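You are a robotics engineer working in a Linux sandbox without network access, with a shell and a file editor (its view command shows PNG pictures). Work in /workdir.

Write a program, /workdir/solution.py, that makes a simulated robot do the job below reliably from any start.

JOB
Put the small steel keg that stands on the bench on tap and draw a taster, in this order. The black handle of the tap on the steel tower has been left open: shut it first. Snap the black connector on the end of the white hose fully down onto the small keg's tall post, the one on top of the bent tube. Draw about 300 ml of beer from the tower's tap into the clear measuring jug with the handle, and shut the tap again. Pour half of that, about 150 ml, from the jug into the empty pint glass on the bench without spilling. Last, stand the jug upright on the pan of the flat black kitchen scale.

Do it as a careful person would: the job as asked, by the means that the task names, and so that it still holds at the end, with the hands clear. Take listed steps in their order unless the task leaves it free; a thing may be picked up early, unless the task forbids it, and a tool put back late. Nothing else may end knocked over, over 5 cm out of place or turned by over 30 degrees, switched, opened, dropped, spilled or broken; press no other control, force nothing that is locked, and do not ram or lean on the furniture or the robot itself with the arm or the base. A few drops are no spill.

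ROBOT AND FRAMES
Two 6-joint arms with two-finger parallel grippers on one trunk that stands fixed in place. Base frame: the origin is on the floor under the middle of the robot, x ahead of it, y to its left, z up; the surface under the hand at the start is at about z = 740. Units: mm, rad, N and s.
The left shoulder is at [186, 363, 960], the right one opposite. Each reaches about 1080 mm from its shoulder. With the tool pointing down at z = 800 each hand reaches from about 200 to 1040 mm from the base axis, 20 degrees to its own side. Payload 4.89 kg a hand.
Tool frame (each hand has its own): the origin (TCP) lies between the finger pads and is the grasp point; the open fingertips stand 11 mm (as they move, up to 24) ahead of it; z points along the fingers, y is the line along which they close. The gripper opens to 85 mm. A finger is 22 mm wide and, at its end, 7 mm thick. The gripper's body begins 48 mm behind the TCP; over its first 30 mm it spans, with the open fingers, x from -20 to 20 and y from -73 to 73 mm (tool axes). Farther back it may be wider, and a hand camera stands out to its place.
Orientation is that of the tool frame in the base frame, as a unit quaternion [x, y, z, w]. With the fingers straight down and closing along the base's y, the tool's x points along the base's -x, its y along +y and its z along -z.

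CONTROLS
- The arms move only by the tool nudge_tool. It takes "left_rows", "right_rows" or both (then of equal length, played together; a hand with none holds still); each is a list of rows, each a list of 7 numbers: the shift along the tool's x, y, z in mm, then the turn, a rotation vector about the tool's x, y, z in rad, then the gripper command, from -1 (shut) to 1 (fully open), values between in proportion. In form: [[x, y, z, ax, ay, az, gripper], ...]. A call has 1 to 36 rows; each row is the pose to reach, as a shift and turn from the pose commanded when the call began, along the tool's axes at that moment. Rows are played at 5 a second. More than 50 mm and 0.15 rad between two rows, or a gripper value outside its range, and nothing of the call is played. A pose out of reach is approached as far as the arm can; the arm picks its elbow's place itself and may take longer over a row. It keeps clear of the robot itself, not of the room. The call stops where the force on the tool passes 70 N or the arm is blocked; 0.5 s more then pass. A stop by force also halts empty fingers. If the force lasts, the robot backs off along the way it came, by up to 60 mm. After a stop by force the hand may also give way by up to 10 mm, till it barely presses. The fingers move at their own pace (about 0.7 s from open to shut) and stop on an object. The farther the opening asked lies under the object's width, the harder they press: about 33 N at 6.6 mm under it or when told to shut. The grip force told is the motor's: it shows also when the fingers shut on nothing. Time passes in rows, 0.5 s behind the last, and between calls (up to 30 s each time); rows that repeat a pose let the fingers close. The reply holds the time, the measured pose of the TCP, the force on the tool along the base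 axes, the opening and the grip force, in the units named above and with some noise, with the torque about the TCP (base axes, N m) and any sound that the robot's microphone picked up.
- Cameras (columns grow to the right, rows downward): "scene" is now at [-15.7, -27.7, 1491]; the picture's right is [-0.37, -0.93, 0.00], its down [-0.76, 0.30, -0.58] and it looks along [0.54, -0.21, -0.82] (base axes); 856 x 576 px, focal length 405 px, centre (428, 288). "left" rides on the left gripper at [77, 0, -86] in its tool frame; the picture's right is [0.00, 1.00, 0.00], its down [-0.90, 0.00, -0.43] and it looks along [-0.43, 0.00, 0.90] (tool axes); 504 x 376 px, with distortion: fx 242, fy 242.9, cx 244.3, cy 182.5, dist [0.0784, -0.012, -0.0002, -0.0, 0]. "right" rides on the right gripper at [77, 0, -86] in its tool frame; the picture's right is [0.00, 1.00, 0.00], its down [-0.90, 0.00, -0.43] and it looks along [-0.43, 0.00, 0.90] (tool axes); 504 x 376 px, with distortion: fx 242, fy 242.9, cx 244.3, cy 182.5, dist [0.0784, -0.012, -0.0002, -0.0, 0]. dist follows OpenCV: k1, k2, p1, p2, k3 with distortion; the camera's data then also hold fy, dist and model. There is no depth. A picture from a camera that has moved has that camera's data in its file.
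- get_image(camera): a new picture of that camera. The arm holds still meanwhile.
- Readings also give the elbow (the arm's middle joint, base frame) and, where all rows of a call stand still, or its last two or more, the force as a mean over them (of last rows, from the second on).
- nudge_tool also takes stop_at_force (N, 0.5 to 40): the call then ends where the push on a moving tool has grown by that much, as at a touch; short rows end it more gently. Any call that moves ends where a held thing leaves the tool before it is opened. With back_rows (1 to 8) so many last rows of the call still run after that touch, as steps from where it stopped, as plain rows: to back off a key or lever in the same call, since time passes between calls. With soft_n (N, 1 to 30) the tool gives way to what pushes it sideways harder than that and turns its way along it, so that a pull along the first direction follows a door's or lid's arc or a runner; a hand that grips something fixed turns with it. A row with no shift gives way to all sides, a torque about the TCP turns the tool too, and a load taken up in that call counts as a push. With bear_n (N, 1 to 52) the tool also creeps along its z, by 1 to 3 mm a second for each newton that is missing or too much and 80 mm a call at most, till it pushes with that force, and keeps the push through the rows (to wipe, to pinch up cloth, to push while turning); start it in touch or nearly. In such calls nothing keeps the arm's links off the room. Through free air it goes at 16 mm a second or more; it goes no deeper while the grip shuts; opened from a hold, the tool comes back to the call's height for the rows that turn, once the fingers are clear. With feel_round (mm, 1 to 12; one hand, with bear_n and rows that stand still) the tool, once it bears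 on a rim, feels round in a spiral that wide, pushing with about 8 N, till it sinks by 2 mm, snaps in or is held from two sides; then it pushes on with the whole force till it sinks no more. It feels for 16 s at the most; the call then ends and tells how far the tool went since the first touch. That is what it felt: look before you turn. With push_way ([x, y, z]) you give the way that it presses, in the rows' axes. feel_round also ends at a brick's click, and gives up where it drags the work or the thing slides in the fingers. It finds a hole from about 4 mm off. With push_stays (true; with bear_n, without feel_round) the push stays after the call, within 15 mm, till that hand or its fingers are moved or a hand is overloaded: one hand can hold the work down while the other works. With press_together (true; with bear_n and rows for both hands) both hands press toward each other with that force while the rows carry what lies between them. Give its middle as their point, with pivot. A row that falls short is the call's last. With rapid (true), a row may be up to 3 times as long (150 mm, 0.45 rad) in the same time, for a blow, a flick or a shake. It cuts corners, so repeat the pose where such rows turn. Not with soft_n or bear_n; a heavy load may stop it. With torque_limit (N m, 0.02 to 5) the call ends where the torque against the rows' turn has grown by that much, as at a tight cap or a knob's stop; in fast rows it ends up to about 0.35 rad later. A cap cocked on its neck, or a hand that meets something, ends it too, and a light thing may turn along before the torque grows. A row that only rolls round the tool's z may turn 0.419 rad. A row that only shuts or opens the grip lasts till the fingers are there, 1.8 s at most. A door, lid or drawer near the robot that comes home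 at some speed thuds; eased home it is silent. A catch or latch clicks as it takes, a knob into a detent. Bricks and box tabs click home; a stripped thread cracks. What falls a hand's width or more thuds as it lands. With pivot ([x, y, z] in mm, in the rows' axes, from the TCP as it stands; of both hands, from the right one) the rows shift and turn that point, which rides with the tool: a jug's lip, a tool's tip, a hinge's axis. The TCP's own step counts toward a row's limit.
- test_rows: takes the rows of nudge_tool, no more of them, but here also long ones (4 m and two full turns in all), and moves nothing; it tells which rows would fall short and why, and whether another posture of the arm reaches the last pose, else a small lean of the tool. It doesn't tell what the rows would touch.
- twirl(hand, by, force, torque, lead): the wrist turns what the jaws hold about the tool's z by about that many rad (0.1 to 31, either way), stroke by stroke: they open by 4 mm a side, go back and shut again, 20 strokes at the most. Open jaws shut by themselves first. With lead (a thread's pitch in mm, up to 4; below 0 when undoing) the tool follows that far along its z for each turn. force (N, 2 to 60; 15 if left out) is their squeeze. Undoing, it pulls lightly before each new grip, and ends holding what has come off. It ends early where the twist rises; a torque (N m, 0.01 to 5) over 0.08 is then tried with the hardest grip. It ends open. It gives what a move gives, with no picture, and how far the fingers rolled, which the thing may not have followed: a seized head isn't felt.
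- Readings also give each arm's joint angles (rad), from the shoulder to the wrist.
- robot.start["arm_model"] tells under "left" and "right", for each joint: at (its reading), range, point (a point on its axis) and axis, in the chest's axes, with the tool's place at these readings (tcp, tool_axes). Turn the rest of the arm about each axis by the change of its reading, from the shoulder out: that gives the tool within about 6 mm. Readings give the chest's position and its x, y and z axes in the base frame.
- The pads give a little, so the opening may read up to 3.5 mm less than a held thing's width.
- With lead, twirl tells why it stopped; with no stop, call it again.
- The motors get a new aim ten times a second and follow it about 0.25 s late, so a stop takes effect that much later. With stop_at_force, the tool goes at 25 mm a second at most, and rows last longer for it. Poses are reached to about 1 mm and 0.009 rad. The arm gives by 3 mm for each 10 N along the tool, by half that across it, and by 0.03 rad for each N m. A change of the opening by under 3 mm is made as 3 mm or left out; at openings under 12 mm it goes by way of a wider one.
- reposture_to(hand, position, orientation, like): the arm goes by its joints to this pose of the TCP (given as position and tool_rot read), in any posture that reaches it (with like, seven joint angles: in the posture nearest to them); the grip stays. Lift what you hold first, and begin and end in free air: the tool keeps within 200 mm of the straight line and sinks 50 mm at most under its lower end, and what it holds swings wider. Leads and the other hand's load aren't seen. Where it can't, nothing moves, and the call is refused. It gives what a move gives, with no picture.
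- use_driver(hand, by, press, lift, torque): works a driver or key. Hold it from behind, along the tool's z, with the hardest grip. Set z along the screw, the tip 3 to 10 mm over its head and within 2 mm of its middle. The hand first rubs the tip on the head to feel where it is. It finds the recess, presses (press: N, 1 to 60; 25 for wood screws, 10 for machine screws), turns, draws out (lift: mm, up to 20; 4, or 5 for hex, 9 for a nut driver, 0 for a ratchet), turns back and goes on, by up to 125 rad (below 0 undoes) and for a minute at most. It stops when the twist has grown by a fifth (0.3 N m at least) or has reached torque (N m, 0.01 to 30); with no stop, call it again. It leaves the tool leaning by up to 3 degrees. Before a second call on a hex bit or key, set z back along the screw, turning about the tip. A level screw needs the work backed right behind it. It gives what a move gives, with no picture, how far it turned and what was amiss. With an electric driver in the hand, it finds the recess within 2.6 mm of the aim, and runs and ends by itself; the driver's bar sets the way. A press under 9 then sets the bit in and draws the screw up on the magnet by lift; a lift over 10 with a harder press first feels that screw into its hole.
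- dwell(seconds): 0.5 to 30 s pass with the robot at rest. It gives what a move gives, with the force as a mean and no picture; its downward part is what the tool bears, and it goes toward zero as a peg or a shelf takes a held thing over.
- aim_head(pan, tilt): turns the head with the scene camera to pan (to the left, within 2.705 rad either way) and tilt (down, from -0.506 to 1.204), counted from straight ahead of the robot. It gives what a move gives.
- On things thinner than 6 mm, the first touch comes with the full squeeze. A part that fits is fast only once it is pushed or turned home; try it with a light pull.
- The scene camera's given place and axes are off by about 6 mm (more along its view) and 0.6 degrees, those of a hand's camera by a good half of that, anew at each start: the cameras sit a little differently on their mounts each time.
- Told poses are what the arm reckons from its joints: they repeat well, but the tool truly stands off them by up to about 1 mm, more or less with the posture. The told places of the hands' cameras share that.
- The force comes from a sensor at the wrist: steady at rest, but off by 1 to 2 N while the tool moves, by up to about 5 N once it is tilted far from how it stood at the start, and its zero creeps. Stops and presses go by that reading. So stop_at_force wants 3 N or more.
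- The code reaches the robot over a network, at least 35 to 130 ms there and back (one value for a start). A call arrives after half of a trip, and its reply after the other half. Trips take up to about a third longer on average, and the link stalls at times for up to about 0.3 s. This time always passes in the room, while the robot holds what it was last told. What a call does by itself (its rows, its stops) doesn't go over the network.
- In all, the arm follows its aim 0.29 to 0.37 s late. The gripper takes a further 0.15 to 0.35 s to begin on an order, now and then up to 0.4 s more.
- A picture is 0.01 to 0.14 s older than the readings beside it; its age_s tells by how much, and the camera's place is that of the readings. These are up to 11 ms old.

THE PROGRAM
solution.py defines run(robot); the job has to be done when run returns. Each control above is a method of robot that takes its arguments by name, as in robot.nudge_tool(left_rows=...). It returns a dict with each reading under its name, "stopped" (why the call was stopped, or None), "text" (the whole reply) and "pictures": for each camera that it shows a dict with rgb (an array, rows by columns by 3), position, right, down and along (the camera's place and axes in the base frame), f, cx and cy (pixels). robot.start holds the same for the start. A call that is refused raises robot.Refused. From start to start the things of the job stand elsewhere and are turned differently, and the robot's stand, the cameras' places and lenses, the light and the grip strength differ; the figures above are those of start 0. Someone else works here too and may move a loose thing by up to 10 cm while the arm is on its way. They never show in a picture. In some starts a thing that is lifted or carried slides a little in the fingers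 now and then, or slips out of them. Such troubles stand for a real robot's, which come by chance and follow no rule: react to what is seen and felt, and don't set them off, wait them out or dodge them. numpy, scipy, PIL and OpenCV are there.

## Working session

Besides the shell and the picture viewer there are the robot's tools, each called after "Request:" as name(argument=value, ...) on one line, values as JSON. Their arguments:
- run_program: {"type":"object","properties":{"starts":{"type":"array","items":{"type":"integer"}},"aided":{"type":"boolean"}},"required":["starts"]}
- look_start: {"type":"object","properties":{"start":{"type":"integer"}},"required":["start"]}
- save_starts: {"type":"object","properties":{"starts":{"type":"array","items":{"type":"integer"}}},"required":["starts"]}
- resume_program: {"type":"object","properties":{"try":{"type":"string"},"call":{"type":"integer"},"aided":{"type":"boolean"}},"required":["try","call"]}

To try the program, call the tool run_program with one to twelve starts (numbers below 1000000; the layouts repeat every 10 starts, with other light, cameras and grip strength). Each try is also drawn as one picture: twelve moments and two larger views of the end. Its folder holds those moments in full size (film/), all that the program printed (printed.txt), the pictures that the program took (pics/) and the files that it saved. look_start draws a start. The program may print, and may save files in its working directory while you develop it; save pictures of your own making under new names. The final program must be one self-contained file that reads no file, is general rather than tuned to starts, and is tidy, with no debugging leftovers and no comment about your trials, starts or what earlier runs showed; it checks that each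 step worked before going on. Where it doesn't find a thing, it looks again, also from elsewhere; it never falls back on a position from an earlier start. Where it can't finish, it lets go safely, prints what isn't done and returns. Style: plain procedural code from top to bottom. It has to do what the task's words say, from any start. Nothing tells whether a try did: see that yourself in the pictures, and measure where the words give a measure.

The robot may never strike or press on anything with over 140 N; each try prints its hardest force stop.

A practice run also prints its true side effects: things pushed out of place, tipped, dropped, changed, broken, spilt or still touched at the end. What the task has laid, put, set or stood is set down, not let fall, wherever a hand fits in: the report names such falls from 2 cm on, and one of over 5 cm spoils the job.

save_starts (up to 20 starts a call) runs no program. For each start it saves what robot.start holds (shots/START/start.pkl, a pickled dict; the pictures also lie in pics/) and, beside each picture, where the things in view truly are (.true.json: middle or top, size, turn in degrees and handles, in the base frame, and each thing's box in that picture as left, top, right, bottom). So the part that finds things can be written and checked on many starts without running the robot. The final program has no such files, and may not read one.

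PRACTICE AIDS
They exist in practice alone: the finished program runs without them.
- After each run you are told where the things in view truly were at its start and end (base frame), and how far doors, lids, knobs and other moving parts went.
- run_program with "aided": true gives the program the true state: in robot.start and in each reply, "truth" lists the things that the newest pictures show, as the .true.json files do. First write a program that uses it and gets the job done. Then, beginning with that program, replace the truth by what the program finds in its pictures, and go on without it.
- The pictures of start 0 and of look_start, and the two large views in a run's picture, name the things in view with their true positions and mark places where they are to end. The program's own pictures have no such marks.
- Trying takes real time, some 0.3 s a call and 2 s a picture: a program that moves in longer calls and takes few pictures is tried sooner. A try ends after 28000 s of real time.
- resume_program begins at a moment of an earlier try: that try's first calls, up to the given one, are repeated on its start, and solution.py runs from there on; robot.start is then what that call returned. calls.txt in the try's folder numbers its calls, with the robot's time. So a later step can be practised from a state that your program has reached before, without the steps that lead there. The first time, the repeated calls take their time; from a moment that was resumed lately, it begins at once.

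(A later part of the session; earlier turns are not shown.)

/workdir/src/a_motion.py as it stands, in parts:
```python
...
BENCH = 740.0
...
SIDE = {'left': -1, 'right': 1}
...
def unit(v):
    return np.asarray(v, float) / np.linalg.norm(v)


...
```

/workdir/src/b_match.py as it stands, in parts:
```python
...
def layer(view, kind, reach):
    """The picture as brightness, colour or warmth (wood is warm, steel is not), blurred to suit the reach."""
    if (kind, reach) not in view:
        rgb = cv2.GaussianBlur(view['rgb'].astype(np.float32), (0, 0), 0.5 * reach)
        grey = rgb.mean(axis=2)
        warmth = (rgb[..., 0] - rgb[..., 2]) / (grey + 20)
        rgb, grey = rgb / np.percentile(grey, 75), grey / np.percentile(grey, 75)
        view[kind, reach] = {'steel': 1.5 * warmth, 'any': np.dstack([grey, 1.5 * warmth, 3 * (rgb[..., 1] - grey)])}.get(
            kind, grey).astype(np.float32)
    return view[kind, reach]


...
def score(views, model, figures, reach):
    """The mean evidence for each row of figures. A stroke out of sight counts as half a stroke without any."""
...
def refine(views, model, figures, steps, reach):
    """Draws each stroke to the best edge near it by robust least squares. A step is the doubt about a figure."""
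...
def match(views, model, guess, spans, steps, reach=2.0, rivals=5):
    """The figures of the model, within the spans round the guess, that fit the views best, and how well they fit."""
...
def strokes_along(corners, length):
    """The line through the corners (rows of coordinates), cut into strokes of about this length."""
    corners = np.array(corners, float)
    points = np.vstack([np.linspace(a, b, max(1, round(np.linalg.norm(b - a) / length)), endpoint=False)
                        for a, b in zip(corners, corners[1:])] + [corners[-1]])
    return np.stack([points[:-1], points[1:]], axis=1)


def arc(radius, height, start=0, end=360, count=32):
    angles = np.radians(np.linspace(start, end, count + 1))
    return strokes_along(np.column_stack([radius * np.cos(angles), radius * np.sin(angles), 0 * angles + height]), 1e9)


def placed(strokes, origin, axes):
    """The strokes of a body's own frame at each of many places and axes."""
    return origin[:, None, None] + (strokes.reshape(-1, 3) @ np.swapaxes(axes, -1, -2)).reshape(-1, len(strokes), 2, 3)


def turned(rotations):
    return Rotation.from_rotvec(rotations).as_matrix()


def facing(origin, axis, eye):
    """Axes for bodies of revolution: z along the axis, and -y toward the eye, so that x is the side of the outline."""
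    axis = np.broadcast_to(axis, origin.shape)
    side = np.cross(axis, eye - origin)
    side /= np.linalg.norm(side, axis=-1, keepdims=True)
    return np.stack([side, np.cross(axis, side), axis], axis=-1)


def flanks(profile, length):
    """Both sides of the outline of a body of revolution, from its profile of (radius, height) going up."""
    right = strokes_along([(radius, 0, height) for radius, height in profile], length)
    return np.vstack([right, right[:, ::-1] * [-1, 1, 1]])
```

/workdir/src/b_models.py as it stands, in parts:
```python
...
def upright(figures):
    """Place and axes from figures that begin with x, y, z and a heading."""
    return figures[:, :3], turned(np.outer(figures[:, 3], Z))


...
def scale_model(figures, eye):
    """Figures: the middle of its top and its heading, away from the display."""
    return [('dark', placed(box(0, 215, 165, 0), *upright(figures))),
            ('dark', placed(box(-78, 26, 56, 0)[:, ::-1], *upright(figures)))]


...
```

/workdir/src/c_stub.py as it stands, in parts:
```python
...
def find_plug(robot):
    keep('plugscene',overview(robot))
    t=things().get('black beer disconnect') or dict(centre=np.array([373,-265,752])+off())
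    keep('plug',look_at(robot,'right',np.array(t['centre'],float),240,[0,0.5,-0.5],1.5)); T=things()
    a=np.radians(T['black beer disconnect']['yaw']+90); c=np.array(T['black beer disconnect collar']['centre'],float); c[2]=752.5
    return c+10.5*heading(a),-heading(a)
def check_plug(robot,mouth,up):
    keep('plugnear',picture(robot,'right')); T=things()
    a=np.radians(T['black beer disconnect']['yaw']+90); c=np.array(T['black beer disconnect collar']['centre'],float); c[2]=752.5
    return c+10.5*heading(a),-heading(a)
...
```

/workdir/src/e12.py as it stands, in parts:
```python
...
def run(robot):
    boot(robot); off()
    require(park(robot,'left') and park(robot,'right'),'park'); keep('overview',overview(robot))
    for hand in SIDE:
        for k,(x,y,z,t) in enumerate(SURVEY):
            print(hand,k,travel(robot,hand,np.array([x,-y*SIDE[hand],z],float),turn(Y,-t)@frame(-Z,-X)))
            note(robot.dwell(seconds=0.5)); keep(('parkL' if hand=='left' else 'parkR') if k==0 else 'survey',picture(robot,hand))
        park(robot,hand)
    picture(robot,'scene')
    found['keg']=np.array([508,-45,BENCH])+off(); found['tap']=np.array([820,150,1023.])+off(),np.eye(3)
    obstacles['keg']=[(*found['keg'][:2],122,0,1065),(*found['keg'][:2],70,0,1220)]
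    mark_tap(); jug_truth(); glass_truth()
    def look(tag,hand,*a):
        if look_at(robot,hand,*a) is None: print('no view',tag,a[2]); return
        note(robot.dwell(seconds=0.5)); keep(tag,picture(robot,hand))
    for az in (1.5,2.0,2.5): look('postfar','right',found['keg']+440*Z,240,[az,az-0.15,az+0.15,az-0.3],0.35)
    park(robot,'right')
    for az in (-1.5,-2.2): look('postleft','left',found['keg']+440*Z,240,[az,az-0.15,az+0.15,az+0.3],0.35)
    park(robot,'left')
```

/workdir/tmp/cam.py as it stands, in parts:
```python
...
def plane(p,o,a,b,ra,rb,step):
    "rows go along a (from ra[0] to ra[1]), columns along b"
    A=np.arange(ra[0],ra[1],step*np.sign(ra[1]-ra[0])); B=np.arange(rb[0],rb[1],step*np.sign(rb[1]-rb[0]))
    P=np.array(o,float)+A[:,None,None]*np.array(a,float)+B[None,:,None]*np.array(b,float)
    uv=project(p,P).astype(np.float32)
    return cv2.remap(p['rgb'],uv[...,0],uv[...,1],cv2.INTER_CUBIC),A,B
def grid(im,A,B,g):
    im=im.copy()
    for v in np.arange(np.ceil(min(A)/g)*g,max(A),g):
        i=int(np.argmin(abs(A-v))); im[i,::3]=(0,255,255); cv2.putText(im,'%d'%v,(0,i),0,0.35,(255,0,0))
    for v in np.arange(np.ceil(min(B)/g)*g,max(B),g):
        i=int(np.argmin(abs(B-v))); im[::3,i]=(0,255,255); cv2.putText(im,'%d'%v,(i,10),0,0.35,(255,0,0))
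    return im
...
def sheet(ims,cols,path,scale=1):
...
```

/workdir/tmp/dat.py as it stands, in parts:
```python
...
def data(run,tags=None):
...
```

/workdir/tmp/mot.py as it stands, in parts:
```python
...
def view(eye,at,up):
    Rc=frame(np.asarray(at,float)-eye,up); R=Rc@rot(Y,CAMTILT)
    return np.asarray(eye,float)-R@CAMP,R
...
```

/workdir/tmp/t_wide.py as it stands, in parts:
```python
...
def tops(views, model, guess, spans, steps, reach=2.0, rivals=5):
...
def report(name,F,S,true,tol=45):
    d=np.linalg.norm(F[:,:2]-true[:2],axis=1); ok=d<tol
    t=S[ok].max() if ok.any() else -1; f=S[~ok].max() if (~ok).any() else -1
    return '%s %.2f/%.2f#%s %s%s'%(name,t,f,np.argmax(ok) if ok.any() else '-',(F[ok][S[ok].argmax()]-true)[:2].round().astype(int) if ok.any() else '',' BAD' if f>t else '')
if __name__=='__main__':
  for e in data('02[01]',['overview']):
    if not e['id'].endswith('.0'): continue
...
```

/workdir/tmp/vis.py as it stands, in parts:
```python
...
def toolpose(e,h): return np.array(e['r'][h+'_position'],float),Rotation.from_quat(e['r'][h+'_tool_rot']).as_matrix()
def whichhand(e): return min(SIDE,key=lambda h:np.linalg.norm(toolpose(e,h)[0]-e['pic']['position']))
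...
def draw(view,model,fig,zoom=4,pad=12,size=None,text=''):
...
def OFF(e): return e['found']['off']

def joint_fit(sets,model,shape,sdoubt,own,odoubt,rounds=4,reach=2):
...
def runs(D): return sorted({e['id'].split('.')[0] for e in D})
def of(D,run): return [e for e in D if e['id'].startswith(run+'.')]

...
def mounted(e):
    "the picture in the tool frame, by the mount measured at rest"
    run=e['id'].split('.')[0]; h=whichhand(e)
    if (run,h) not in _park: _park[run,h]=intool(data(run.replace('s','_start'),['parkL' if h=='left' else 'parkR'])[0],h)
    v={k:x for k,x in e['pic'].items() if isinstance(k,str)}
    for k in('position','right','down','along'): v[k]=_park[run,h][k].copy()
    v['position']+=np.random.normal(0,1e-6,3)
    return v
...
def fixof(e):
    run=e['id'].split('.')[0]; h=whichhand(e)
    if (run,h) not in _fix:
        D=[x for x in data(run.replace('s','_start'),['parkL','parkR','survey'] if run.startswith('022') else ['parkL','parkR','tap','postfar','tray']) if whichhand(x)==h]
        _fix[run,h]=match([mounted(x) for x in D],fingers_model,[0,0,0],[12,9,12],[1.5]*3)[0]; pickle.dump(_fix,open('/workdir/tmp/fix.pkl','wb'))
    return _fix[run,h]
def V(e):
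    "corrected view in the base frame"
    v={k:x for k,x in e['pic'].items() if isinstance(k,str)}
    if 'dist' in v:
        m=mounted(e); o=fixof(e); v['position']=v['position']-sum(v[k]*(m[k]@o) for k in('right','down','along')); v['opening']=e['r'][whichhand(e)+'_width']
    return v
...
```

```bash
cd /workdir/src; cat >> b_match.py <<'E'
def silhouette(profile, origin, axis, eye, length):
    """The flanks and both ends of a body of revolution."""
    axes = facing(origin, axis, eye)
    parts = [placed(flanks(profile, length), origin, axes)]
    for (radius, height), start in ((profile[-1], 30), (profile[0], 210)):
        mirror = np.where((((eye - origin) * axis).sum(axis=1) > height)[:, None, None], 1, [1, -1, 1])
        parts.append(placed(arc(radius, height, start, start + 120, round(2 * radius / length) + 1), origin, axes * mirror))
    return np.hstack(parts)


def posed(figures):
    """Place and axes from figures that are x, y, z, heading, pitch and roll."""
    return figures[:, :3], Rotation.from_euler('ZYX', figures[:, 3:6]).as_matrix()


E
cat >> b_models.py <<'E'
def plug_model(figures, eye):
    """The connector with its hose barb. Figures: the middle of its collar, with x toward its top and y along the barb."""
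    collar, axes = posed(figures)
    profile = [(12.7, -10), (12.7, 10), (10.5, 11), (10.5, 37.5), (12.7, 38.5), (12.7, 43)]
    barb = collar + 28 * axes[..., 0]
    return [('dark', silhouette(profile, collar, axes[..., 0], eye, 3.5)),
            ('dark', placed(flanks([(7, 13), (7, 23)], 3), barb, facing(barb, axes[..., 1], eye)))]


def post_model(figures, eye):
    """The post on its tube. Figures: its tip, and how far it leans along x and y."""
    tip, axis = figures[:, :3], np.column_stack([figures[:, 3:], np.sqrt(1 - (figures[:, 3:] ** 2).sum(axis=1))])
    axes = facing(tip, axis, eye)
    return [('any', placed(flanks([(4.75, -95), (4.75, -39)], 6), tip, axes)),
            ('any', placed(flanks([(9, -34), (9, -22)], 4), tip, axes)),
            ('any', silhouette([(7.5, -18), (7.25, 0)], tip, axis, eye, 3)[:, :-6]),
            ('line', placed(arc(7.3, -2.5, 220, 320, 4), tip, axes))]


E
cd ../tmp; cat > t_plug.py <<'E'
from t_wide import *
A=data('02[01]',['plug','plugnear']); ims=[]
for run in runs(A):
    D=of(A,run); T=D[0]['truth']; c=np.array(T['black beer disconnect collar']['centre'],float); t=time.time()
    v=V(D[0]); F,S=tops([v],plug_model,[*(c[:2]+[40,-30]),752.7,0,0,0],[110,110,0,3.1,0,1.57],[5,5,0,0.26,0,1.57],2.5)
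    f=F[S.argmax()]; out=[run,report('far',F,S,np.hstack([c,0,0,0]),8),str(f-np.hstack([c,0,0,0])),'%.0fs'%(time.time()-t)]
    v2=V(D[1]); g,s=match([v2],plug_model,f,[6,6,0,0.1,0,0],[2,2,0,0.1,0,0.2]); out.append('near %s %.2f'%(g-np.hstack([c,0,0,0]),s)); out.append(str(c-OFF(D[0])))
    print(*out); ims+=[draw(v,plug_model,f,size=240,text=run),draw(v2,plug_model,g,size=240)]
sheet(ims[:12],6,'v.png')
E
python3 t_plug.py
```

```text
020s3 far 0.56/0.49#0 [-2  0] [-2.28 -0.24 -0.3  -3.14  0.    0.53] 4s near [-1.87  0.28 -0.3  -3.13  0.    0.39] 0.48 [ 391. -251.  753.]
020s5 far 0.57/0.50#0 [-2  0] [-2.26  0.09 -0.3   3.14  0.    0.83] 3s near [-1.42  0.84 -0.3   3.16  0.    0.35] 0.52 [ 391. -251.  753.]
021s10 far 0.54/0.50#0 [-1  0] [-1.22 -0.45 -0.3   3.13  0.    0.75] 3s near [-1.16 -0.47 -0.3   3.15  0.    0.37] 0.47 [ 391. -250.  753.]
021s21 far 0.55/0.49#0 [-2  1] [-1.98  0.51 -0.3  -3.14  0.    0.32] 4s near [-1.92  0.57 -0.3  -3.14  0.    0.47] 0.49 [ 391. -251.  753.]
021s32 far 0.52/0.49#0 [-1  0] [-0.74  0.42 -0.3  -3.15  0.    1.15] 3s near [-0.35  0.03 -0.3  -3.14  0.    1.47] 0.45 [ 391. -251.  753.]
021s44 far 0.52/0.48#0 [-2  0] [-1.52  0.08 -0.3   3.14  0.    1.01] 3s near [-1.32  0.48 -0.3   3.15  0.    0.48] 0.48 [ 391. -251.  753.]
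021s56 far 0.53/0.45#0 [-2  0] [-2.35 -0.23 -0.3  -3.14  0.    0.71] 3s near [-2.12 -0.17 -0.3  -3.13  0.    0.47] 0.47 [ 391. -251.  753.]
021s67 far 0.54/0.49#0 [-1  0] [-0.92 -0.43 -0.3  -3.15  0.    0.97] 3s near [-1.24  0.36 -0.3  -3.12  0.    1.44] 0.48 [ 391. -251.  753.]
021s78 far 0.53/0.49#0 [-2 -1] [-2.32 -0.67 -0.3   3.13  0.    0.97] 3s near [-1.26 -0.45 -0.3   3.14  0.    0.66] 0.47 [ 391. -250.  753.]
021s89 far 0.56/0.48#0 [-2 -2] [-2.2  -1.64 -0.3   3.14  0.    0.74] 3s near [-1.94 -0.51 -0.3   3.15  0.    0.41] 0.51 [ 391. -250.  753.]
```

View /workdir/tmp/v.png

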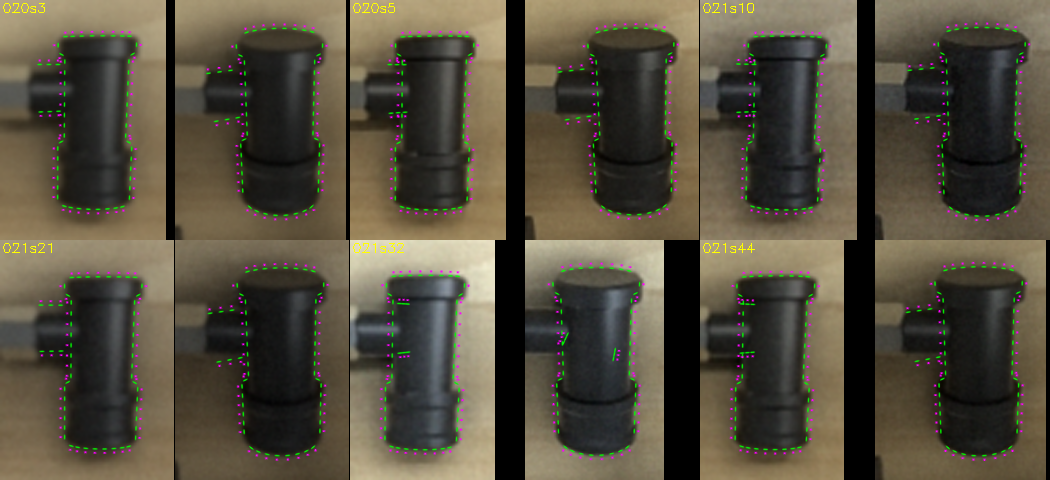

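```bash
cd /workdir/tmp; cat > t.py <<'E'
from t_wide import *
A=data('02[01]',['plug','plugnear','plughand','seated']); ims=[]
for run in runs(A)[2:4]:
    D=of(A,run); T=D[0]['truth']; c=np.array(T['black beer disconnect collar']['centre'],float)
    v=V(D[1]); g,s=match([v],plug_model,[*c,np.pi,0,0],[6,6,0,0.1,0,0],[2,2,0,0.1,0,0])
    im,a,b=plane(v,g[:3],-X,Y,(52,-18),(-60,22),0.16); ims.append(grid(im,a,b,5))
sheet(ims,2,'v.png')
E
python3 t.py
```

```text
(no output)
```

View /workdir/tmp/v.png

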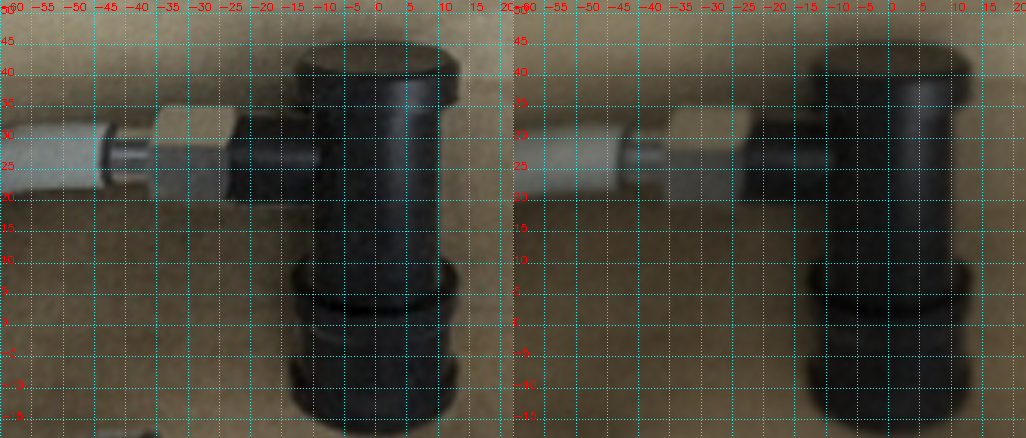

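```bash
cd /workdir/tmp; cat > t.py <<'E'
from t_wide import *
A=data('02[01]',['plug','plugnear']); sets=[];own=[];C=[]
def pm(f,eye):
    out=[]
    for g in f:
        ct,fb,top,bh,r1,r2,r3,rb=g[:8]; collar,axes=posed(g[None,8:]); barb=collar+bh*axes[...,0]
        profile=[(r1,-10),(r1,ct),(r2,ct+1),(r2,fb-1),(r3,fb),(r3,top)]
        ax=facing(collar,axes[...,0],eye); pts=np.array([(r,0,h) for r,h in profile])
        def seg(a,b,n): p=np.linspace(pts[a],pts[b],n+1); return np.stack([p[:-1],p[1:]],1)
        right=np.vstack([seg(0,1,5),seg(1,2,1),seg(2,3,7),seg(3,4,1),seg(4,5,1)]); parts=[placed(np.vstack([right,right[:,::-1]*[-1,1,1]]),collar,ax)]
        for (r,h),st in((profile[-1],30),(profile[0],210)):
            m=1 if (eye-collar[0])@axes[0,:,0]>h else [1,-1,1]; parts.append(placed(arc(r,h,st,st+120,8),collar,ax*m))
        parts.append(placed(flanks([(rb,13),(rb,23)],3),barb,facing(barb,axes[...,1],eye))); out.append(np.hstack(parts)[0])
    return [('dark',np.array(out))]
for run in runs(A):
    D=of(A,run); T=D[0]['truth']; c=np.array(T['black beer disconnect collar']['centre'],float); C.append(c)
    vs=[V(x) for x in D]; sets.append(vs); own.append([c[0]-1,c[1],752.7,np.pi,0,0])
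sh,ow=joint_fit(sets,pm,[9,37,42,27,12.7,10.5,12.7,6.8],[2,2,2,2,1,1,1,1],own,[2,2,0,0.05,0,0],rounds=3)
print(sh); print((ow[:,:3]-C).mean(0),(ow[:,:3]-C).std(0))
E
python3 t.py
```

```text
[ 9.92 37.18 42.9  25.97 13.04  9.85 12.75  6.45]
[-1.7   0.15 -0.3 ] [0.51 0.47 0.  ]
```

```bash
cd /workdir/src; python3 - <<'E'
s=open('b_models.py').read()
old=s[s.index("    profile = [(12.7, -10)"):s.index("def post_model")]
new='''    profile = [(13, -10), (13, 10), (9.9, 11), (9.9, 36.2), (12.7, 37.2), (12.7, 43)]
    barb = collar + 26 * axes[..., 0]
    return [('dark', silhouette(profile, collar, axes[..., 0], eye, 3.5)),
            ('dark', placed(flanks([(6.5, 13), (6.5, 23), (0, 24.5)], 2), barb, facing(barb, axes[..., 1], eye)))]


'''
s=s.replace(old,new)
open('b_models.py','w').write(s)
E
cd ../tmp; sed -i 's/0,0,0\],\[110,110,0,3.1,0,1.57\],\[5,5,0,0.26,0,1.57\],2.5)/0,0,0],[110,110,0,3.1,0,1.57*0],[5,5,0,0.26,0,0],2.5,8)/' t_plug.py; python3 t_plug.py; cat > t.py <<'E'
from t_wide import *
A=data('022',['parkL','parkR','survey','overview'])
def spot(figures,eye):
    mid,axes=upright(figures); return [('dark',silhouette([(12,-26),(12,26)],mid,axes[...,0],eye,9))]
for run in runs(A)[int(sys.argv[1])::2]:
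    D=of(A,run); e=D[0]; vs=[V(x) for x in D[1:]]
    o=OFF(e); out=[run]; t=time.time()
    F,S=tops(vs,spot,[620,-100,753,0],[400,700,0,1.57],[7,7,0,0.52],2,6)
    out.append(report('plug',F,S,np.array([*(o+[373,-251,753]),0]),20)); out.append(str(F[np.argsort(-S)][:3,:2].round()-o[:2]).replace('\n',''))
    print(' | '.join(out),'%.0fs'%(time.time()-t),flush=True)
E
export OMP_NUM_THREADS=1; python3 t.py 0 > a.txt & python3 t.py 1 > b.txt; wait; cat a.txt b.txt
```

```text
020s3 far 0.57/0.41#0 [-2  0] [-2.36  0.11 -0.3  -3.15  0.    0.  ] 1s near [-1.91  0.41 -0.3  -3.15  0.   -0.02] 0.53 [ 391. -251.  753.]
020s5 far 0.60/0.46#0 [-2  1] [-2.31  0.63 -0.3   3.14  0.    0.  ] 1s near [-1.51  0.74 -0.3   3.13  0.    0.  ] 0.58 [ 391. -251.  753.]
021s10 far 0.58/0.42#0 [-1  0] [-1.27  0.14 -0.3   3.13  0.    0.  ] 1s near [-1.29 -0.51 -0.3   3.12  0.   -0.01] 0.56 [ 391. -250.  753.]
021s21 far 0.56/0.42#0 [-2  1] [-2.03  0.92 -0.3   3.14  0.    0.  ] 1s near [-1.95  0.73 -0.3   3.13  0.   -0.03] 0.54 [ 391. -251.  753.]
021s32 far 0.56/0.41#0 [-1  1] [-0.78  0.83 -0.3   3.13  0.    0.  ] 1s near [-0.43  0.14 -0.3   3.12  0.   -0.02] 0.55 [ 391. -251.  753.]
021s44 far 0.56/0.43#0 [-2  1] [-1.6   0.56 -0.3  -3.15  0.    0.  ] 1s near [-1.38  0.51 -0.3  -3.15  0.    0.01] 0.55 [ 391. -251.  753.]
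021s56 far 0.56/0.42#0 [-2  0] [-2.4   0.19 -0.3   3.14  0.    0.  ] 1s near [-2.22  0.04 -0.3   3.14  0.   -0.01] 0.54 [ 391. -251.  753.]
021s67 far 0.58/0.42#0 [-1  0] [-0.99  0.03 -0.3  -3.15  0.    0.  ] 2s near [-1.36  0.21 -0.3  -3.15  0.   -0.01] 0.58 [ 391. -251.  753.]
021s78 far 0.56/0.42#0 [-2  0] [-2.43 -0.24 -0.3  -3.16  0.    0.  ] 2s near [-1.31 -0.32 -0.3  -3.16  0.    0.01] 0.55 [ 391. -250.  753.]
021s89 far 0.59/0.43#0 [-2 -1] [-2.27 -1.27 -0.3   3.13  0.    0.  ] 2s near [-2.04 -0.41 -0.3   3.13  0.    0.  ] 0.57 [ 391. -250.  753.]
022s100 | plug -1.00/0.45#-  BAD | [[658. 484.] [680. 500.] [678. 446.]] 10s
022s102 | plug -1.00/0.46#-  BAD | [[678. 452.] [664. 494.] [691. 508.]] 10s
022s104 | plug -1.00/0.41#-  BAD | [[660. 487.] [660. 487.] [683. 504.]] 10s
022s106 | plug -1.00/0.46#-  BAD | [[662. 491.] [678. 444.] [681. 505.]] 10s
022s108 | plug 0.37/0.38#5 [ 0 -2] BAD | [[ 685.  505.] [ 522.  500.] [ 373. -253.]] 10s
022s101 | plug -1.00/0.44#-  BAD | [[663. 489.] [680. 444.] [688. 505.]] 11s
022s103 | plug 0.42/0.42#3 [0 2] | [[ 373. -249.] [ 542.  257.] [ 527.  501.]] 10s
022s105 | plug 0.40/0.37#0 [0 1] | [[ 373. -250.] [ 519.  501.] [ 528.  273.]] 10s
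022s107 | plug 0.35/0.38#5 [ 3 -2] BAD | [[522. 498.] [684. 502.] [677. 450.]] 9s
022s109 | plug -1.00/0.43#-  BAD | [[666. 488.] [688. 503.] [688. 449.]] 10s
```

```bash
cd /workdir/tmp; cat > t.py <<'E'
from t_wide import *
A=data('022',['parkL','parkR','survey','overview'])
def spot(figures,eye):
    mid,axes=posed(figures); barb=mid+26*axes[...,0]
    return [('line',placed(strokes_along([(-6,0,0),(40,0,0)],8),mid,axes)),('dark',silhouette([(12,-10),(12,43)],mid,axes[...,0],eye,12))]
def hosed(figures,eye):
    collar,axes=posed(figures); barb=collar+26*axes[...,0]
    return plug_model(figures,eye)+[('steel',placed(flanks([(5,26),(5,65)],3),barb,facing(barb,axes[...,1],eye)))]
for run in runs(A)[int(sys.argv[1])::2]:
    D=of(A,run); e=D[0]; vs=[V(x) for x in D[1:]]
    o=OFF(e); out=[run]; t=time.time()
    F,S=tops(vs,spot,[620,-100,753,0,0,0],[400,700,0,1.57,0,0],[8,8,0,0.52,0,0],2.5,10)
    true=np.array([*(o+[380,-251,753]),0,0,0])
    out.append(report('plug',F,S,true,40)); out.append('%.0fs'%(time.time()-t))
    for m in (plug_model,hosed):
        R=[match(vs,m,f,[36,36,0,3.1,0,0],[6,6,0,0.39,0,0],2,2) for f in F]
        out.append(report('full',np.array([r[0] for r in R]),np.array([r[1] for r in R]),true,20))
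    print(' | '.join(out),'%.0fs'%(time.time()-t),flush=True)
E
export OMP_NUM_THREADS=1; python3 t.py 0 > a.txt & python3 t.py 1 > b.txt; wait; cat a.txt b.txt
```

```text
022s100 | plug -1.00/0.47#-  BAD | 9s | full -1.00/0.40#-  BAD | full -1.00/0.32#-  BAD 26s
022s102 | plug -1.00/0.54#-  BAD | 9s | full -1.00/0.39#-  BAD | full -1.00/0.30#-  BAD 25s
022s104 | plug -1.00/0.51#-  BAD | 9s | full -1.00/0.37#-  BAD | full -1.00/0.29#-  BAD 26s
022s106 | plug -1.00/0.52#-  BAD | 10s | full -1.00/0.39#-  BAD | full -1.00/0.33#-  BAD 27s
022s108 | plug -1.00/0.36#-  BAD | 10s | full -1.00/0.33#-  BAD | full -1.00/0.28#-  BAD 28s
022s101 | plug -1.00/0.50#-  BAD | 9s | full -1.00/0.37#-  BAD | full -1.00/0.30#-  BAD 25s
022s103 | plug -1.00/0.46#-  BAD | 9s | full -1.00/0.36#-  BAD | full -1.00/0.33#-  BAD 25s
022s105 | plug -1.00/0.42#-  BAD | 9s | full -1.00/0.32#-  BAD | full -1.00/0.30#-  BAD 26s
022s107 | plug -1.00/0.42#-  BAD | 9s | full -1.00/0.35#-  BAD | full -1.00/0.30#-  BAD 26s
022s109 | plug -1.00/0.49#-  BAD | 10s | full -1.00/0.38#-  BAD | full -1.00/0.30#-  BAD 28s
```

```bash
cd /workdir/tmp; cat > t.py <<'E'
from t_wide import *
A=data('022',['parkL','parkR','survey','overview'])
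def spot(figures,eye):
    mid,axes=upright(figures); return [('dark',silhouette([(12,-26),(12,26)],mid,axes[...,0],eye,9))]
for run in runs(A)[int(sys.argv[1])::2]:
    D=of(A,run); e=D[0]; vs=[V(x) for x in D[5:]]
    o=OFF(e); out=[run]; t=time.time()
    F,S=tops(vs,spot,[550,-300,753,0],[350,450,0,1.57],[7,7,0,0.52],2,6)
    out.append(report('plug',F,S,np.array([*(o+[373,-251,753]),0]),20)); out.append(str(F[np.argsort(-S)][:3,:2].round()-o[:2]).replace('\n',''))
    out.append('%.0fs'%(time.time()-t))
    F,S=tops(vs,plug_model,[550,-300,753,0,0,0],[350,450,0,3.1,0,0],[8,8,0,0.52,0,0],2,6)
    out.append(report('plug',F,S,np.array([*(o+[391,-251,753]),0,0,0]),40)); out.append(str(F[np.argsort(-S)][:3,:2].round()-o[:2]).replace('\n',''))
    print(' | '.join(out),'%.0fs'%(time.time()-t),flush=True)
E
export OMP_NUM_THREADS=1; python3 t.py 0 > a.txt & python3 t.py 1 > b.txt; wait; cat a.txt b.txt
```

```text
022s100 | plug 0.47/0.44#1 [-5 -1] | [[ 368. -252.] [ 580. -535.] [ 580. -527.]] | 3s | plug 0.43/0.35#0 [-6 -1] | [[ 385. -252.] [ 385. -252.] [ 352. -252.]] 18s
022s102 | plug 0.46/0.43#2 [-1  1] | [[ 372. -250.] [ 584. -534.] [ 584. -533.]] | 3s | plug 0.42/0.35#0 [-3  2] | [[ 388. -249.] [ 388. -249.] [ 355. -250.]] 17s
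022s104 | plug 0.47/0.44#1 [-1  0] | [[ 372. -251.] [ 584. -533.] [ 584. -533.]] | 3s | plug 0.42/0.34#0 [-2  0] | [[ 389. -251.] [ 389. -251.] [ 355. -251.]] 17s
022s106 | plug 0.47/0.43#1 [ 0 -1] | [[ 373. -252.] [ 585. -544.] [ 588. -528.]] | 3s | plug 0.44/0.37#0 [-1 -1] | [[ 390. -252.] [ 390. -252.] [ 357. -253.]] 17s
022s108 | plug 0.47/0.47#2 [ 0 -3] | [[ 373. -254.] [ 586. -535.] [ 465. -651.]] | 3s | plug 0.42/0.38#1 [-1 -2] | [[ 390. -253.] [ 390. -253.] [ 465. -636.]] 16s
022s101 | plug 0.47/0.45#0 [2 1] | [[ 375. -250.] [ 588. -533.] [ 588. -534.]] | 3s | plug 0.44/0.36#0 [0 1] | [[ 391. -250.] [ 391. -250.] [ 358. -250.]] 17s
022s103 | plug 0.56/0.50#0 [-1  2] | [[ 372. -249.] [ 459. -644.] [ 459. -644.]] | 3s | plug 0.50/0.40#0 [-3  2] | [[ 388. -249.] [ 388. -249.] [ 355. -249.]] 17s
022s105 | plug 0.48/0.47#4 [0 0] | [[ 373. -251.] [ 584. -533.] [ 584. -533.]] | 3s | plug 0.44/0.38#1 [-1  1] | [[ 390. -250.] [ 390. -250.] [ 461. -631.]] 16s
022s107 | plug 0.46/0.48#4 [ 3 -1] BAD | [[ 465. -649.] [ 465. -649.] [ 588. -535.]] | 3s | plug 0.41/0.41#2 [ 1 -1] | [[ 392. -252.] [ 392. -252.] [ 465. -634.]] 17s
022s109 | plug 0.46/0.43#2 [ 1 -2] | [[ 374. -253.] [ 579. -547.] [ 586. -537.]] | 3s | plug 0.41/0.35#0 [ 0 -2] | [[ 391. -253.] [ 391. -253.] [ 358. -253.]] 17s
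```

```bash
cd /workdir/src; python3 - <<'E'
s=open('b_match.py').read()
old=s[s.index("        view[kind, reach] = {"):s.index("    return view[kind, reach]")]
new='''        layers = {'steel': 1.5 * warmth, 'black': np.minimum(rgb.max(axis=2), 0.6),
                  'any': np.dstack([grey, 1.5 * warmth, 3 * (rgb[..., 1] - grey)])}
        view[kind, reach] = layers.get(kind, grey).astype(np.float32)
'''
s=s.replace(old,new)
open('b_match.py','w').write(s)
E
cd ../tmp; cat > t.py <<'E'
from t_wide import *
A=data('022',['parkL','parkR','survey','overview'])
def spot(figures,eye):
    mid,axes=upright(figures); return [('black',silhouette([(12,-26),(12,26)],mid,axes[...,0],eye,9))]
def sc(figures,eye): return [('black',scale_model(figures,eye)[0][1])]
for run in runs(A)[int(sys.argv[1])::2]:
    D=of(A,run); e=D[0]; vs=[V(x) for x in D[5:]]
    o=OFF(e); out=[run]; t=time.time()
    F,S=tops(vs,spot,[550,-300,753,0],[350,450,0,1.57],[7,7,0,0.52],2,6)
    out.append(report('plug',F,S,np.array([*(o+[373,-251,753]),0]),20)); out.append(str(F[np.argsort(-S)][:3,:2].round()-o[:2]).replace('\n',''))
    F,S=tops(vs,sc,[550,-300,758,0],[350,450,0,1.57],[20,20,0,0.26],4,6)
    out.append(report('scale',F,S,np.array([*(o+[340,-470,753]),0]),20)); out.append(str(F[np.argsort(-S)][:3,:2].round()-o[:2]).replace('\n',''))
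    print(' | '.join(out),'%.0fs'%(time.time()-t),flush=True)
E
export OMP_NUM_THREADS=1; python3 t.py 0 > a.txt & python3 t.py 1 > b.txt; wait; cat a.txt b.txt
```

```text
022s100 | plug 0.38/0.25#0 [-5 -1] | [[ 368. -252.] [ 431. -422.] [ 431. -422.]] | scale 0.43/0.24#0 [-6 -2] | [[ 334. -472.] [ 376. -472.] [ 344. -448.]] 4s
022s102 | plug 0.33/0.27#0 [-2  1] | [[ 371. -250.] [ 434. -418.] [ 434. -418.]] | scale 0.43/0.26#0 [-2  1] | [[ 338. -469.] [ 373. -469.] [ 349. -444.]] 4s
022s104 | plug 0.28/0.28#0 [-3  1] | [[ 370. -250.] [ 433. -419.] [ 433. -419.]] | scale 0.43/0.26#0 [-3  0] | [[ 337. -470.] [ 373. -470.] [ 349. -445.]] 4s
022s106 | plug 0.36/0.27#0 [ 0 -1] | [[ 373. -252.] [ 436. -422.] [ 436. -422.]] | scale 0.43/0.26#0 [-1 -2] | [[ 339. -472.] [ 375. -472.] [ 350. -448.]] 4s
022s108 | plug 0.24/0.33#0 [-2 -1] BAD | [[ 437. -422.] [ 437. -422.] [ 437. -522.]] | scale 0.45/0.23#0 [ 2 -3] | [[ 342. -473.] [ 365. -447.] [ 365. -447.]] 4s
022s101 | plug 0.39/0.26#0 [1 1] | [[ 374. -250.] [ 438. -419.] [ 438. -419.]] | scale 0.44/0.19#0 [0 0] | [[ 340. -470.] [ 315. -494.] [ 366. -445.]] 4s
022s103 | plug 0.49/0.38#0 [-1  2] | [[ 372. -249.] [ 435. -417.] [ 435. -417.]] | scale 0.51/0.28#0 [-3  2] | [[ 337. -468.] [ 373. -468.] [ 364. -443.]] 4s
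022s105 | plug 0.35/0.37#0 [-1  1] BAD | [[ 436. -420.] [ 436. -420.] [ 372. -250.]] | scale 0.47/0.24#0 [-2  0] | [[ 338. -470.] [ 365. -445.] [ 365. -445.]] 4s
022s107 | plug 0.29/0.39#4 [ 1 -8] BAD | [[ 438. -421.] [ 438. -421.] [ 438. -521.]] | scale 0.48/0.25#0 [ 2 -2] | [[ 342. -472.] [ 367. -498.] [ 367. -498.]] 4s
022s109 | plug 0.33/0.27#0 [ 0 -5] | [[ 373. -256.] [ 436. -422.] [ 436. -422.]] | scale 0.42/0.26#0 [-1 -2] | [[ 339. -472.] [ 375. -473.] [ 351. -448.]] 4s
```

```bash
cd /workdir/src; python3 - <<'E'
s=open('b_match.py').read()
s=s.replace("""        rgb, grey = rgb / np.percentile(grey, 75), grey / np.percentile(grey, 75)
""","""        black, light = np.percentile(grey, [0.5, 75])
        rgb, grey = (rgb - black) / (light - black), (grey - black) / (light - black)
""")
open('b_match.py','w').write(s)
E
cd ../tmp; cat > t_post.py <<'E'
from t_wide import *
u=unit([-0.23,-0.17,0.96]); TIP=np.array([483.7,-67.7,1180])+30.8*u
def on_keg(f):
    way=np.column_stack([np.cos(f[:,3]),np.sin(f[:,3]),0*f[:,3]]); return np.hstack([f[:,:3]+42*way+470*Z,0.285*way[:,:2]])
def bent(f,eye): return post_model(on_keg(f),eye)
if __name__=='__main__':
  A=data('02[012]',['postfar','post','postleft']); ims=[]
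  for run in runs(A):
    D=of(A,run); o=OFF(D[0]); true=np.hstack([TIP+o,u[:2]]); vs=[V(e) for e in D if e['tag']=='postfar']; t=time.time()
    if run.startswith('022'): vs=vs[:2]
    F,S=tops(vs,bent,[*(o+[508+3,-45-3,BENCH]),0],[8,8,6,3.1],[4,4,3,0.12],2)
    G=on_keg(F); out=[run,report('far',G,S,true,10)]
    g,s=match(vs,post_model,G[S.argmax()],[2,2,2,0,0],[2,2,2,0.03,0.03]); out.append('%s %.2f'%(g-true,s))
    near=[V(e) for e in D if e['tag']=='post'] or [V(e) for e in D if e['tag']=='postfar']
    g2,s=match(near+(vs if len(D)==5 and run<'022' else []),post_model,g,[2,2,2,0,0],[2,2,2,0.03,0.03]); out.append('all %s %.2f'%(g2-true,s))
    if run<'022': g3,s=match(near,post_model,g,[2,2,2,0,0],[2,2,2,0.03,0.03]); out.append('near %s %.2f'%(g3-true,s)); ims+=[draw(v,post_model,g3,size=300,text=run) for v in near[1:2]]
    print(*out)
  sheet(ims,10,'v.png')
E
python3 t_post.py
```

```text
020s3 far 0.66/0.59#0 [0 1] [0.45 0.69 1.71 0.   0.  ] 0.66 all [-2.18 -1.26  0.27  0.01 -0.02] 0.53 near [-2.18 -1.22  0.06  0.01 -0.02] 0.65
020s5 far 0.68/0.62#0 [ 2 -1] [ 2.31 -1.44 -1.68 -0.   -0.01] 0.68 all [ 2.6  -0.75 -2.05 -0.   -0.01] 0.60 near [ 4.08 -1.07 -4.8   0.01 -0.03] 0.57
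021s10 far 0.70/0.64#0 [-1  0] [-0.54 -0.15  1.93  0.01 -0.  ] 0.70 all [-0.12 -1.07  0.85  0.02 -0.01] 0.63 near [-0.49 -0.66 -0.05  0.01 -0.  ] 0.63
021s21 far 0.67/0.61#0 [-1 -1] [-1.04 -0.93  1.48  0.01 -0.01] 0.67 all [-0.64 -1.12  0.66  0.02 -0.01] 0.63 near [-1.34  0.24 -0.41  0.01 -0.01] 0.62
021s32 far 0.65/0.62#0 [ 2 -3] [ 1.9  -2.67 -0.85  0.01 -0.01] 0.66 all [ 2.88 -1.53  3.23  0.01 -0.02] 0.50 near [ 3.27 -2.2   3.57  0.01 -0.01] 0.62
021s44 far 0.69/0.56#0 [-2 -2] [-2.36 -2.39  3.73  0.01 -0.  ] 0.69 all [-0.71 -0.73 -0.35  0.02 -0.  ] 0.56 near [ 0.71 -2.82  1.53  0.02 -0.02] 0.62
021s56 far 0.68/0.59#0 [1 0] [ 0.65 -0.13  1.34  0.01 -0.01] 0.68 all [-1.32 -2.28  1.62  0.   -0.01] 0.60 near [-1.78 -1.33  1.33  0.03 -0.04] 0.63
021s67 far 0.69/0.61#0 [-1 -2] [-0.71 -2.59  1.85 -0.   -0.01] 0.69 all [-0.06 -1.45  1.49  0.    0.  ] 0.62 near [ 0.45 -2.08  1.58  0.02 -0.03] 0.65
021s78 far 0.70/0.62#0 [1 1] [ 1.51  0.56  1.52  0.01 -0.01] 0.70 all [-0.25 -2.63  2.19  0.03 -0.04] 0.60 near [-1.07 -1.2   1.22  0.02 -0.02] 0.68
021s89 far 0.70/0.59#0 [-2 -2] [-1.64 -2.36  0.97  0.   -0.01] 0.70 all [-0.73 -0.94  0.67  0.01 -0.01] 0.64 near [ 0.58 -2.64  1.71  0.02 -0.03] 0.63
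022s100 far 0.71/0.55#0 [-2 -2] [-2.14 -1.01  0.91  0.01  0.01] 0.70 all [-2.2  -0.67  0.79  0.01  0.  ] 0.71
022s101 far 0.69/0.56#0 [-1 -2] [-0.6  -2.22  0.83  0.   -0.  ] 0.69 all [-0.5  -2.3   0.49  0.   -0.  ] 0.70
022s102 far 0.69/-1.00#0 [0 2] [-0.05  1.5   0.75  0.01 -0.01] 0.69 all [-0.26  2.22  0.57  0.   -0.01] 0.70
022s103 far 0.70/0.51#0 [-3 -2] [-2.57 -0.96  1.27  0.01  0.  ] 0.70 all [-2.58 -0.92  1.21  0.01 -0.  ] 0.68
022s104 far 0.71/0.52#0 [-1 -4] [-1.85 -2.23 -0.68  0.    0.01] 0.70 all [-2.05 -1.15 -1.19 -0.    0.01] 0.69
022s105 far 0.72/-1.00#0 [-3 -3] [-3.34 -2.07  0.51  0.01  0.  ] 0.71 all [-3.34 -1.96  0.46  0.01 -0.  ] 0.64
022s106 far 0.71/0.54#0 [4 3] [ 3.48  2.22 -1.38 -0.    0.  ] 0.71 all [ 2.97  4.16 -1.33 -0.   -0.01] 0.64
022s107 far 0.68/0.56#0 [2 1] [ 1.82  1.8  -1.53  0.    0.  ] 0.68 all [1.15 2.26 0.23 0.   0.  ] 0.60
022s108 far 0.69/0.51#0 [3 3] [ 2.63  2.12 -0.64  0.   -0.01] 0.69 all [ 2.59  2.29 -0.79  0.   -0.01] 0.63
022s109 far 0.68/0.54#0 [-1 -3] [-1.17 -2.85  0.71  0.01 -0.  ] 0.67 all [-1.39 -1.77  0.2   0.    0.  ] 0.68
```

View /workdir/tmp/v.png

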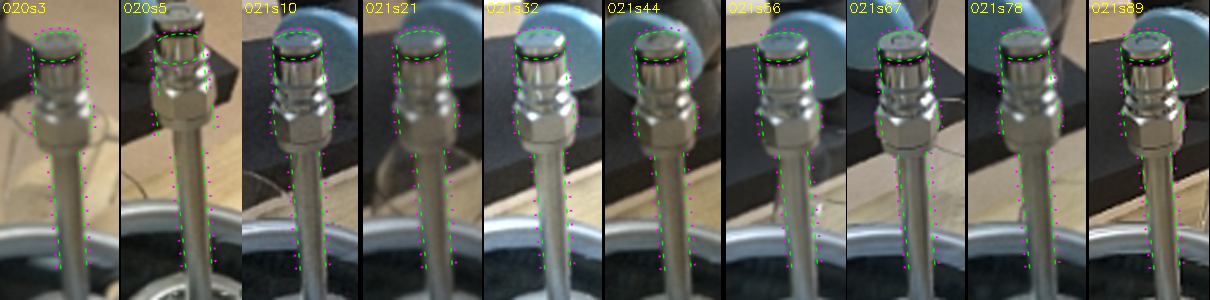

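```bash
cd /workdir/tmp; cat > t_cal.py <<'E'
from t_post import *
def raw(e):
    v={k:x for k,x in e['pic'].items() if isinstance(k,str)}; v['opening']=85; return v
A=data('022',['parkL','parkR','survey','postfar','postleft']); out={}
for run in runs(A):
  for h in SIDE:
    D=[e for e in of(A,run) if whichhand(e)==h]; o=OFF(D[0]); table={}; vs=[]
    for e in D:
        p,R=toolpose(e,h); m=mounted(e); v=raw(e); R=np.column_stack([v[k] for k in('right','down','along')])@np.array([m[k] for k in('right','down','along')]); p=v['position']-R@m['position']
        if e['tag'].startswith('post'): parts=[(post_model,np.hstack([TIP+o,u[:2]]))]
        else: parts=[(scale_model,np.array([*(o+[340,-470,758]),0])),(keg_model,o+[508,-45,BENCH]),(tap_model,np.array([*(o+[820,150,1023]),0,0.56]))]
        table[v['position'].tobytes()]=(p,R,parts,m['position']); vs.append(v)
        if not e['tag'].startswith('post'): table[m['position'].tobytes()]=(np.zeros(3),np.eye(3),[(fingers_model,np.zeros(3))],m['position']); vs.append(m)
    def model(f,eye):
        p,R,parts,c=table[eye.tobytes()]; res=[]
        for mod,fig in parts:
            for kind,s in mod(fig[None],eye):
                t=(s[0]-p)@R-[11.,0,0]; t=placed(t,f[:,:3]+[11.,0,0],turned(f[:,3:])); res.append((kind,t@R.T+p))
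        return res
    f=np.array([*fixof(D[0]),0,0,0.])
    for reach in(2.5,2,1.5): f=refine(vs,model,f,np.array([3,3,3,.02,.02,.02]),reach)
    print(run,h,fixof(D[0]),f[:3],np.degrees(f[3:]),'%.2f %.2f'%tuple(score(vs,model,np.array([[*fixof(D[0]),0,0,0],f]),1.5))); out[run,h]=f
pickle.dump(out,open('truecal.pkl','wb'))
E
python3 t_cal.py
```

```text
022s100 left [ 1.89 -4.63 -4.61] [ 1.88 -4.35 -4.66] [0.27 0.5  0.43] 0.29 0.40
022s100 right [-2.63 -0.78  6.89] [-2.75 -0.29  6.21] [0.04 0.59 0.85] 0.34 0.38
022s101 left [-2.09  3.51 -0.37] [-1.98  3.71 -0.19] [-0.04  0.04  0.44] 0.33 0.37
022s101 right [ 4.73 -2.7   0.06] [ 4.69 -2.51 -0.15] [-0.04 -0.11  0.4 ] 0.38 0.39
022s102 left [ 0.58 -2.29 -0.61] [ 0.62 -2.37 -0.61] [-0.29 -0.01  0.05] 0.38 0.41
022s102 right [2.19 1.05 4.58] [2.17 0.98 4.56] [-0.06  0.14 -0.09] 0.38 0.37
022s103 left [-7.58 -1.47 10.44] [-7.6  -1.45 10.49] [ 0.15 -0.31 -0.09] 0.35 0.36
022s103 right [-0.43 -0.03  4.32] [-0.56  0.04  4.24] [-0.24 -0.01  0.36] 0.36 0.38
022s104 left [-3.12 -0.63 -0.53] [-3.13 -0.49 -0.57] [0.03 0.32 0.35] 0.33 0.38
022s104 right [-1.52  0.14 -1.78] [-1.53  0.24 -1.86] [0.01 0.16 0.21] 0.35 0.36
022s105 left [ 1.15 -3.12 -3.45] [ 1.13 -3.21 -3.54] [-0.21  0.43 -0.05] 0.30 0.37
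022s105 right [ 1.23 -5.28 -2.05] [ 1.25 -5.17 -2.1 ] [-0.08 -0.01  0.35] 0.33 0.35
022s106 left [ 2.13  1.11 -0.42] [ 2.13  1.19 -0.37] [-0.15  0.13  0.29] 0.35 0.37
022s106 right [-4.23  0.96  5.94] [-4.2   1.04  5.98] [0.23 0.02 0.04] 0.34 0.36
022s107 left [-3.83  5.01 10.25] [-3.89  5.16 10.24] [0.23 0.2  0.24] 0.36 0.40
022s107 right [-4.84  1.78  0.37] [-4.87  1.93  0.45] [ 0.23 -0.3   0.25] 0.36 0.37
022s108 left [1.75 0.07 0.02] [ 1.75  0.02 -0.02] [-0.    0.13 -0.08] 0.38 0.38
022s108 right [-0.79  0.07 -5.36] [-0.71  0.08 -5.1 ] [ 0.36 -0.02 -0.16] 0.33 0.36
022s109 left [-4.96  2.99  2.83] [-4.94  3.02  2.77] [ 0.21  0.02 -0.06] 0.39 0.39
022s109 right [1.75 0.52 0.09] [ 1.67  0.85 -0.06] [ 0.21 -0.06  0.62] 0.35 0.37
```

```bash
cd /workdir/tmp; cat > t.py <<'E'
from t_post import *
A=data('022',['postfar']); ims=[]
for run in('022s105','022s106','022s108'):
    D=of(A,run); o=OFF(D[0]); true=np.hstack([TIP+o,u[:2]])
    for e in D:
        v=V(e); ims.append(draw(v,post_model,true,size=330,text=run)); 
        g,s=match([v],post_model,true,[4,4,4,0,0],[2,2,2,0.001,0.001]); d=g[:3]-true[:3]
        print(run,e['truth'].get('small keg beer post',{}).get('pivot'),o,d@v['right'],d@v['down'],e['r']['right_joint angles'],e['pic'].get('age_s'))
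sheet(ims,9,'v.png')
E
python3 t.py
```

```text
022s105 [534.0, -18.0, 1180.0] [50. 50.  0.] 2.509980599727751 -3.2849002120426474 [-0.07, -0.058, 0.0, 1.576, 1.522, 0.508, -1.567] 0.033
022s105 [534.0, -18.0, 1180.0] [50. 50.  0.] 3.934217828721343 0.4392644918862201 [-0.007, 0.433, 0.0, 0.827, 0.616, 0.654, -2.33] 0.054
022s105 [534.0, -18.0, 1180.0] [50. 50.  0.] 1.9200728422066142 2.9034870768555137 [-0.007, 0.85, 0.0, 0.311, 0.063, 0.822, 1.817] 0.038
022s106 [484.0, -68.0, 1180.0] [0. 0. 0.] -3.836664549968389 -0.43445548212511786 [-0.195, -0.187, 0.0, 1.63, 1.22, 0.524, -1.826] 0.04
022s106 [484.0, -68.0, 1180.0] [0. 0. 0.] -4.302238470450099 -0.9559411802369855 [-0.093, 0.286, 0.0, 1.016, 0.571, 0.709, -2.438] 0.032
022s106 [484.0, -68.0, 1180.0] [0. 0. 0.] -4.520782029319537 -2.8143369829590155 [-0.024, 0.644, 0.0, 0.504, 0.176, 0.918, 2.683] 0.028
022s108 [534.0, -68.0, 1180.0] [50.  0.  0.] -2.3419635262839673 1.0281406770231267 [-0.176, -0.068, 0.0, 1.536, 1.274, 0.518, -1.787] 0.043
022s108 [534.0, -68.0, 1180.0] [50.  0.  0.] -3.5249520476482763 -0.4385413278758443 [-0.086, 0.428, 0.0, 0.817, 0.525, 0.709, -2.431] 0.042
022s108 [534.0, -68.0, 1180.0] [50.  0.  0.] -2.721973102138926 -1.791102926344927 [-0.077, 0.82, 0.0, 0.365, 0.058, 0.885, 1.772] 0.045
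```

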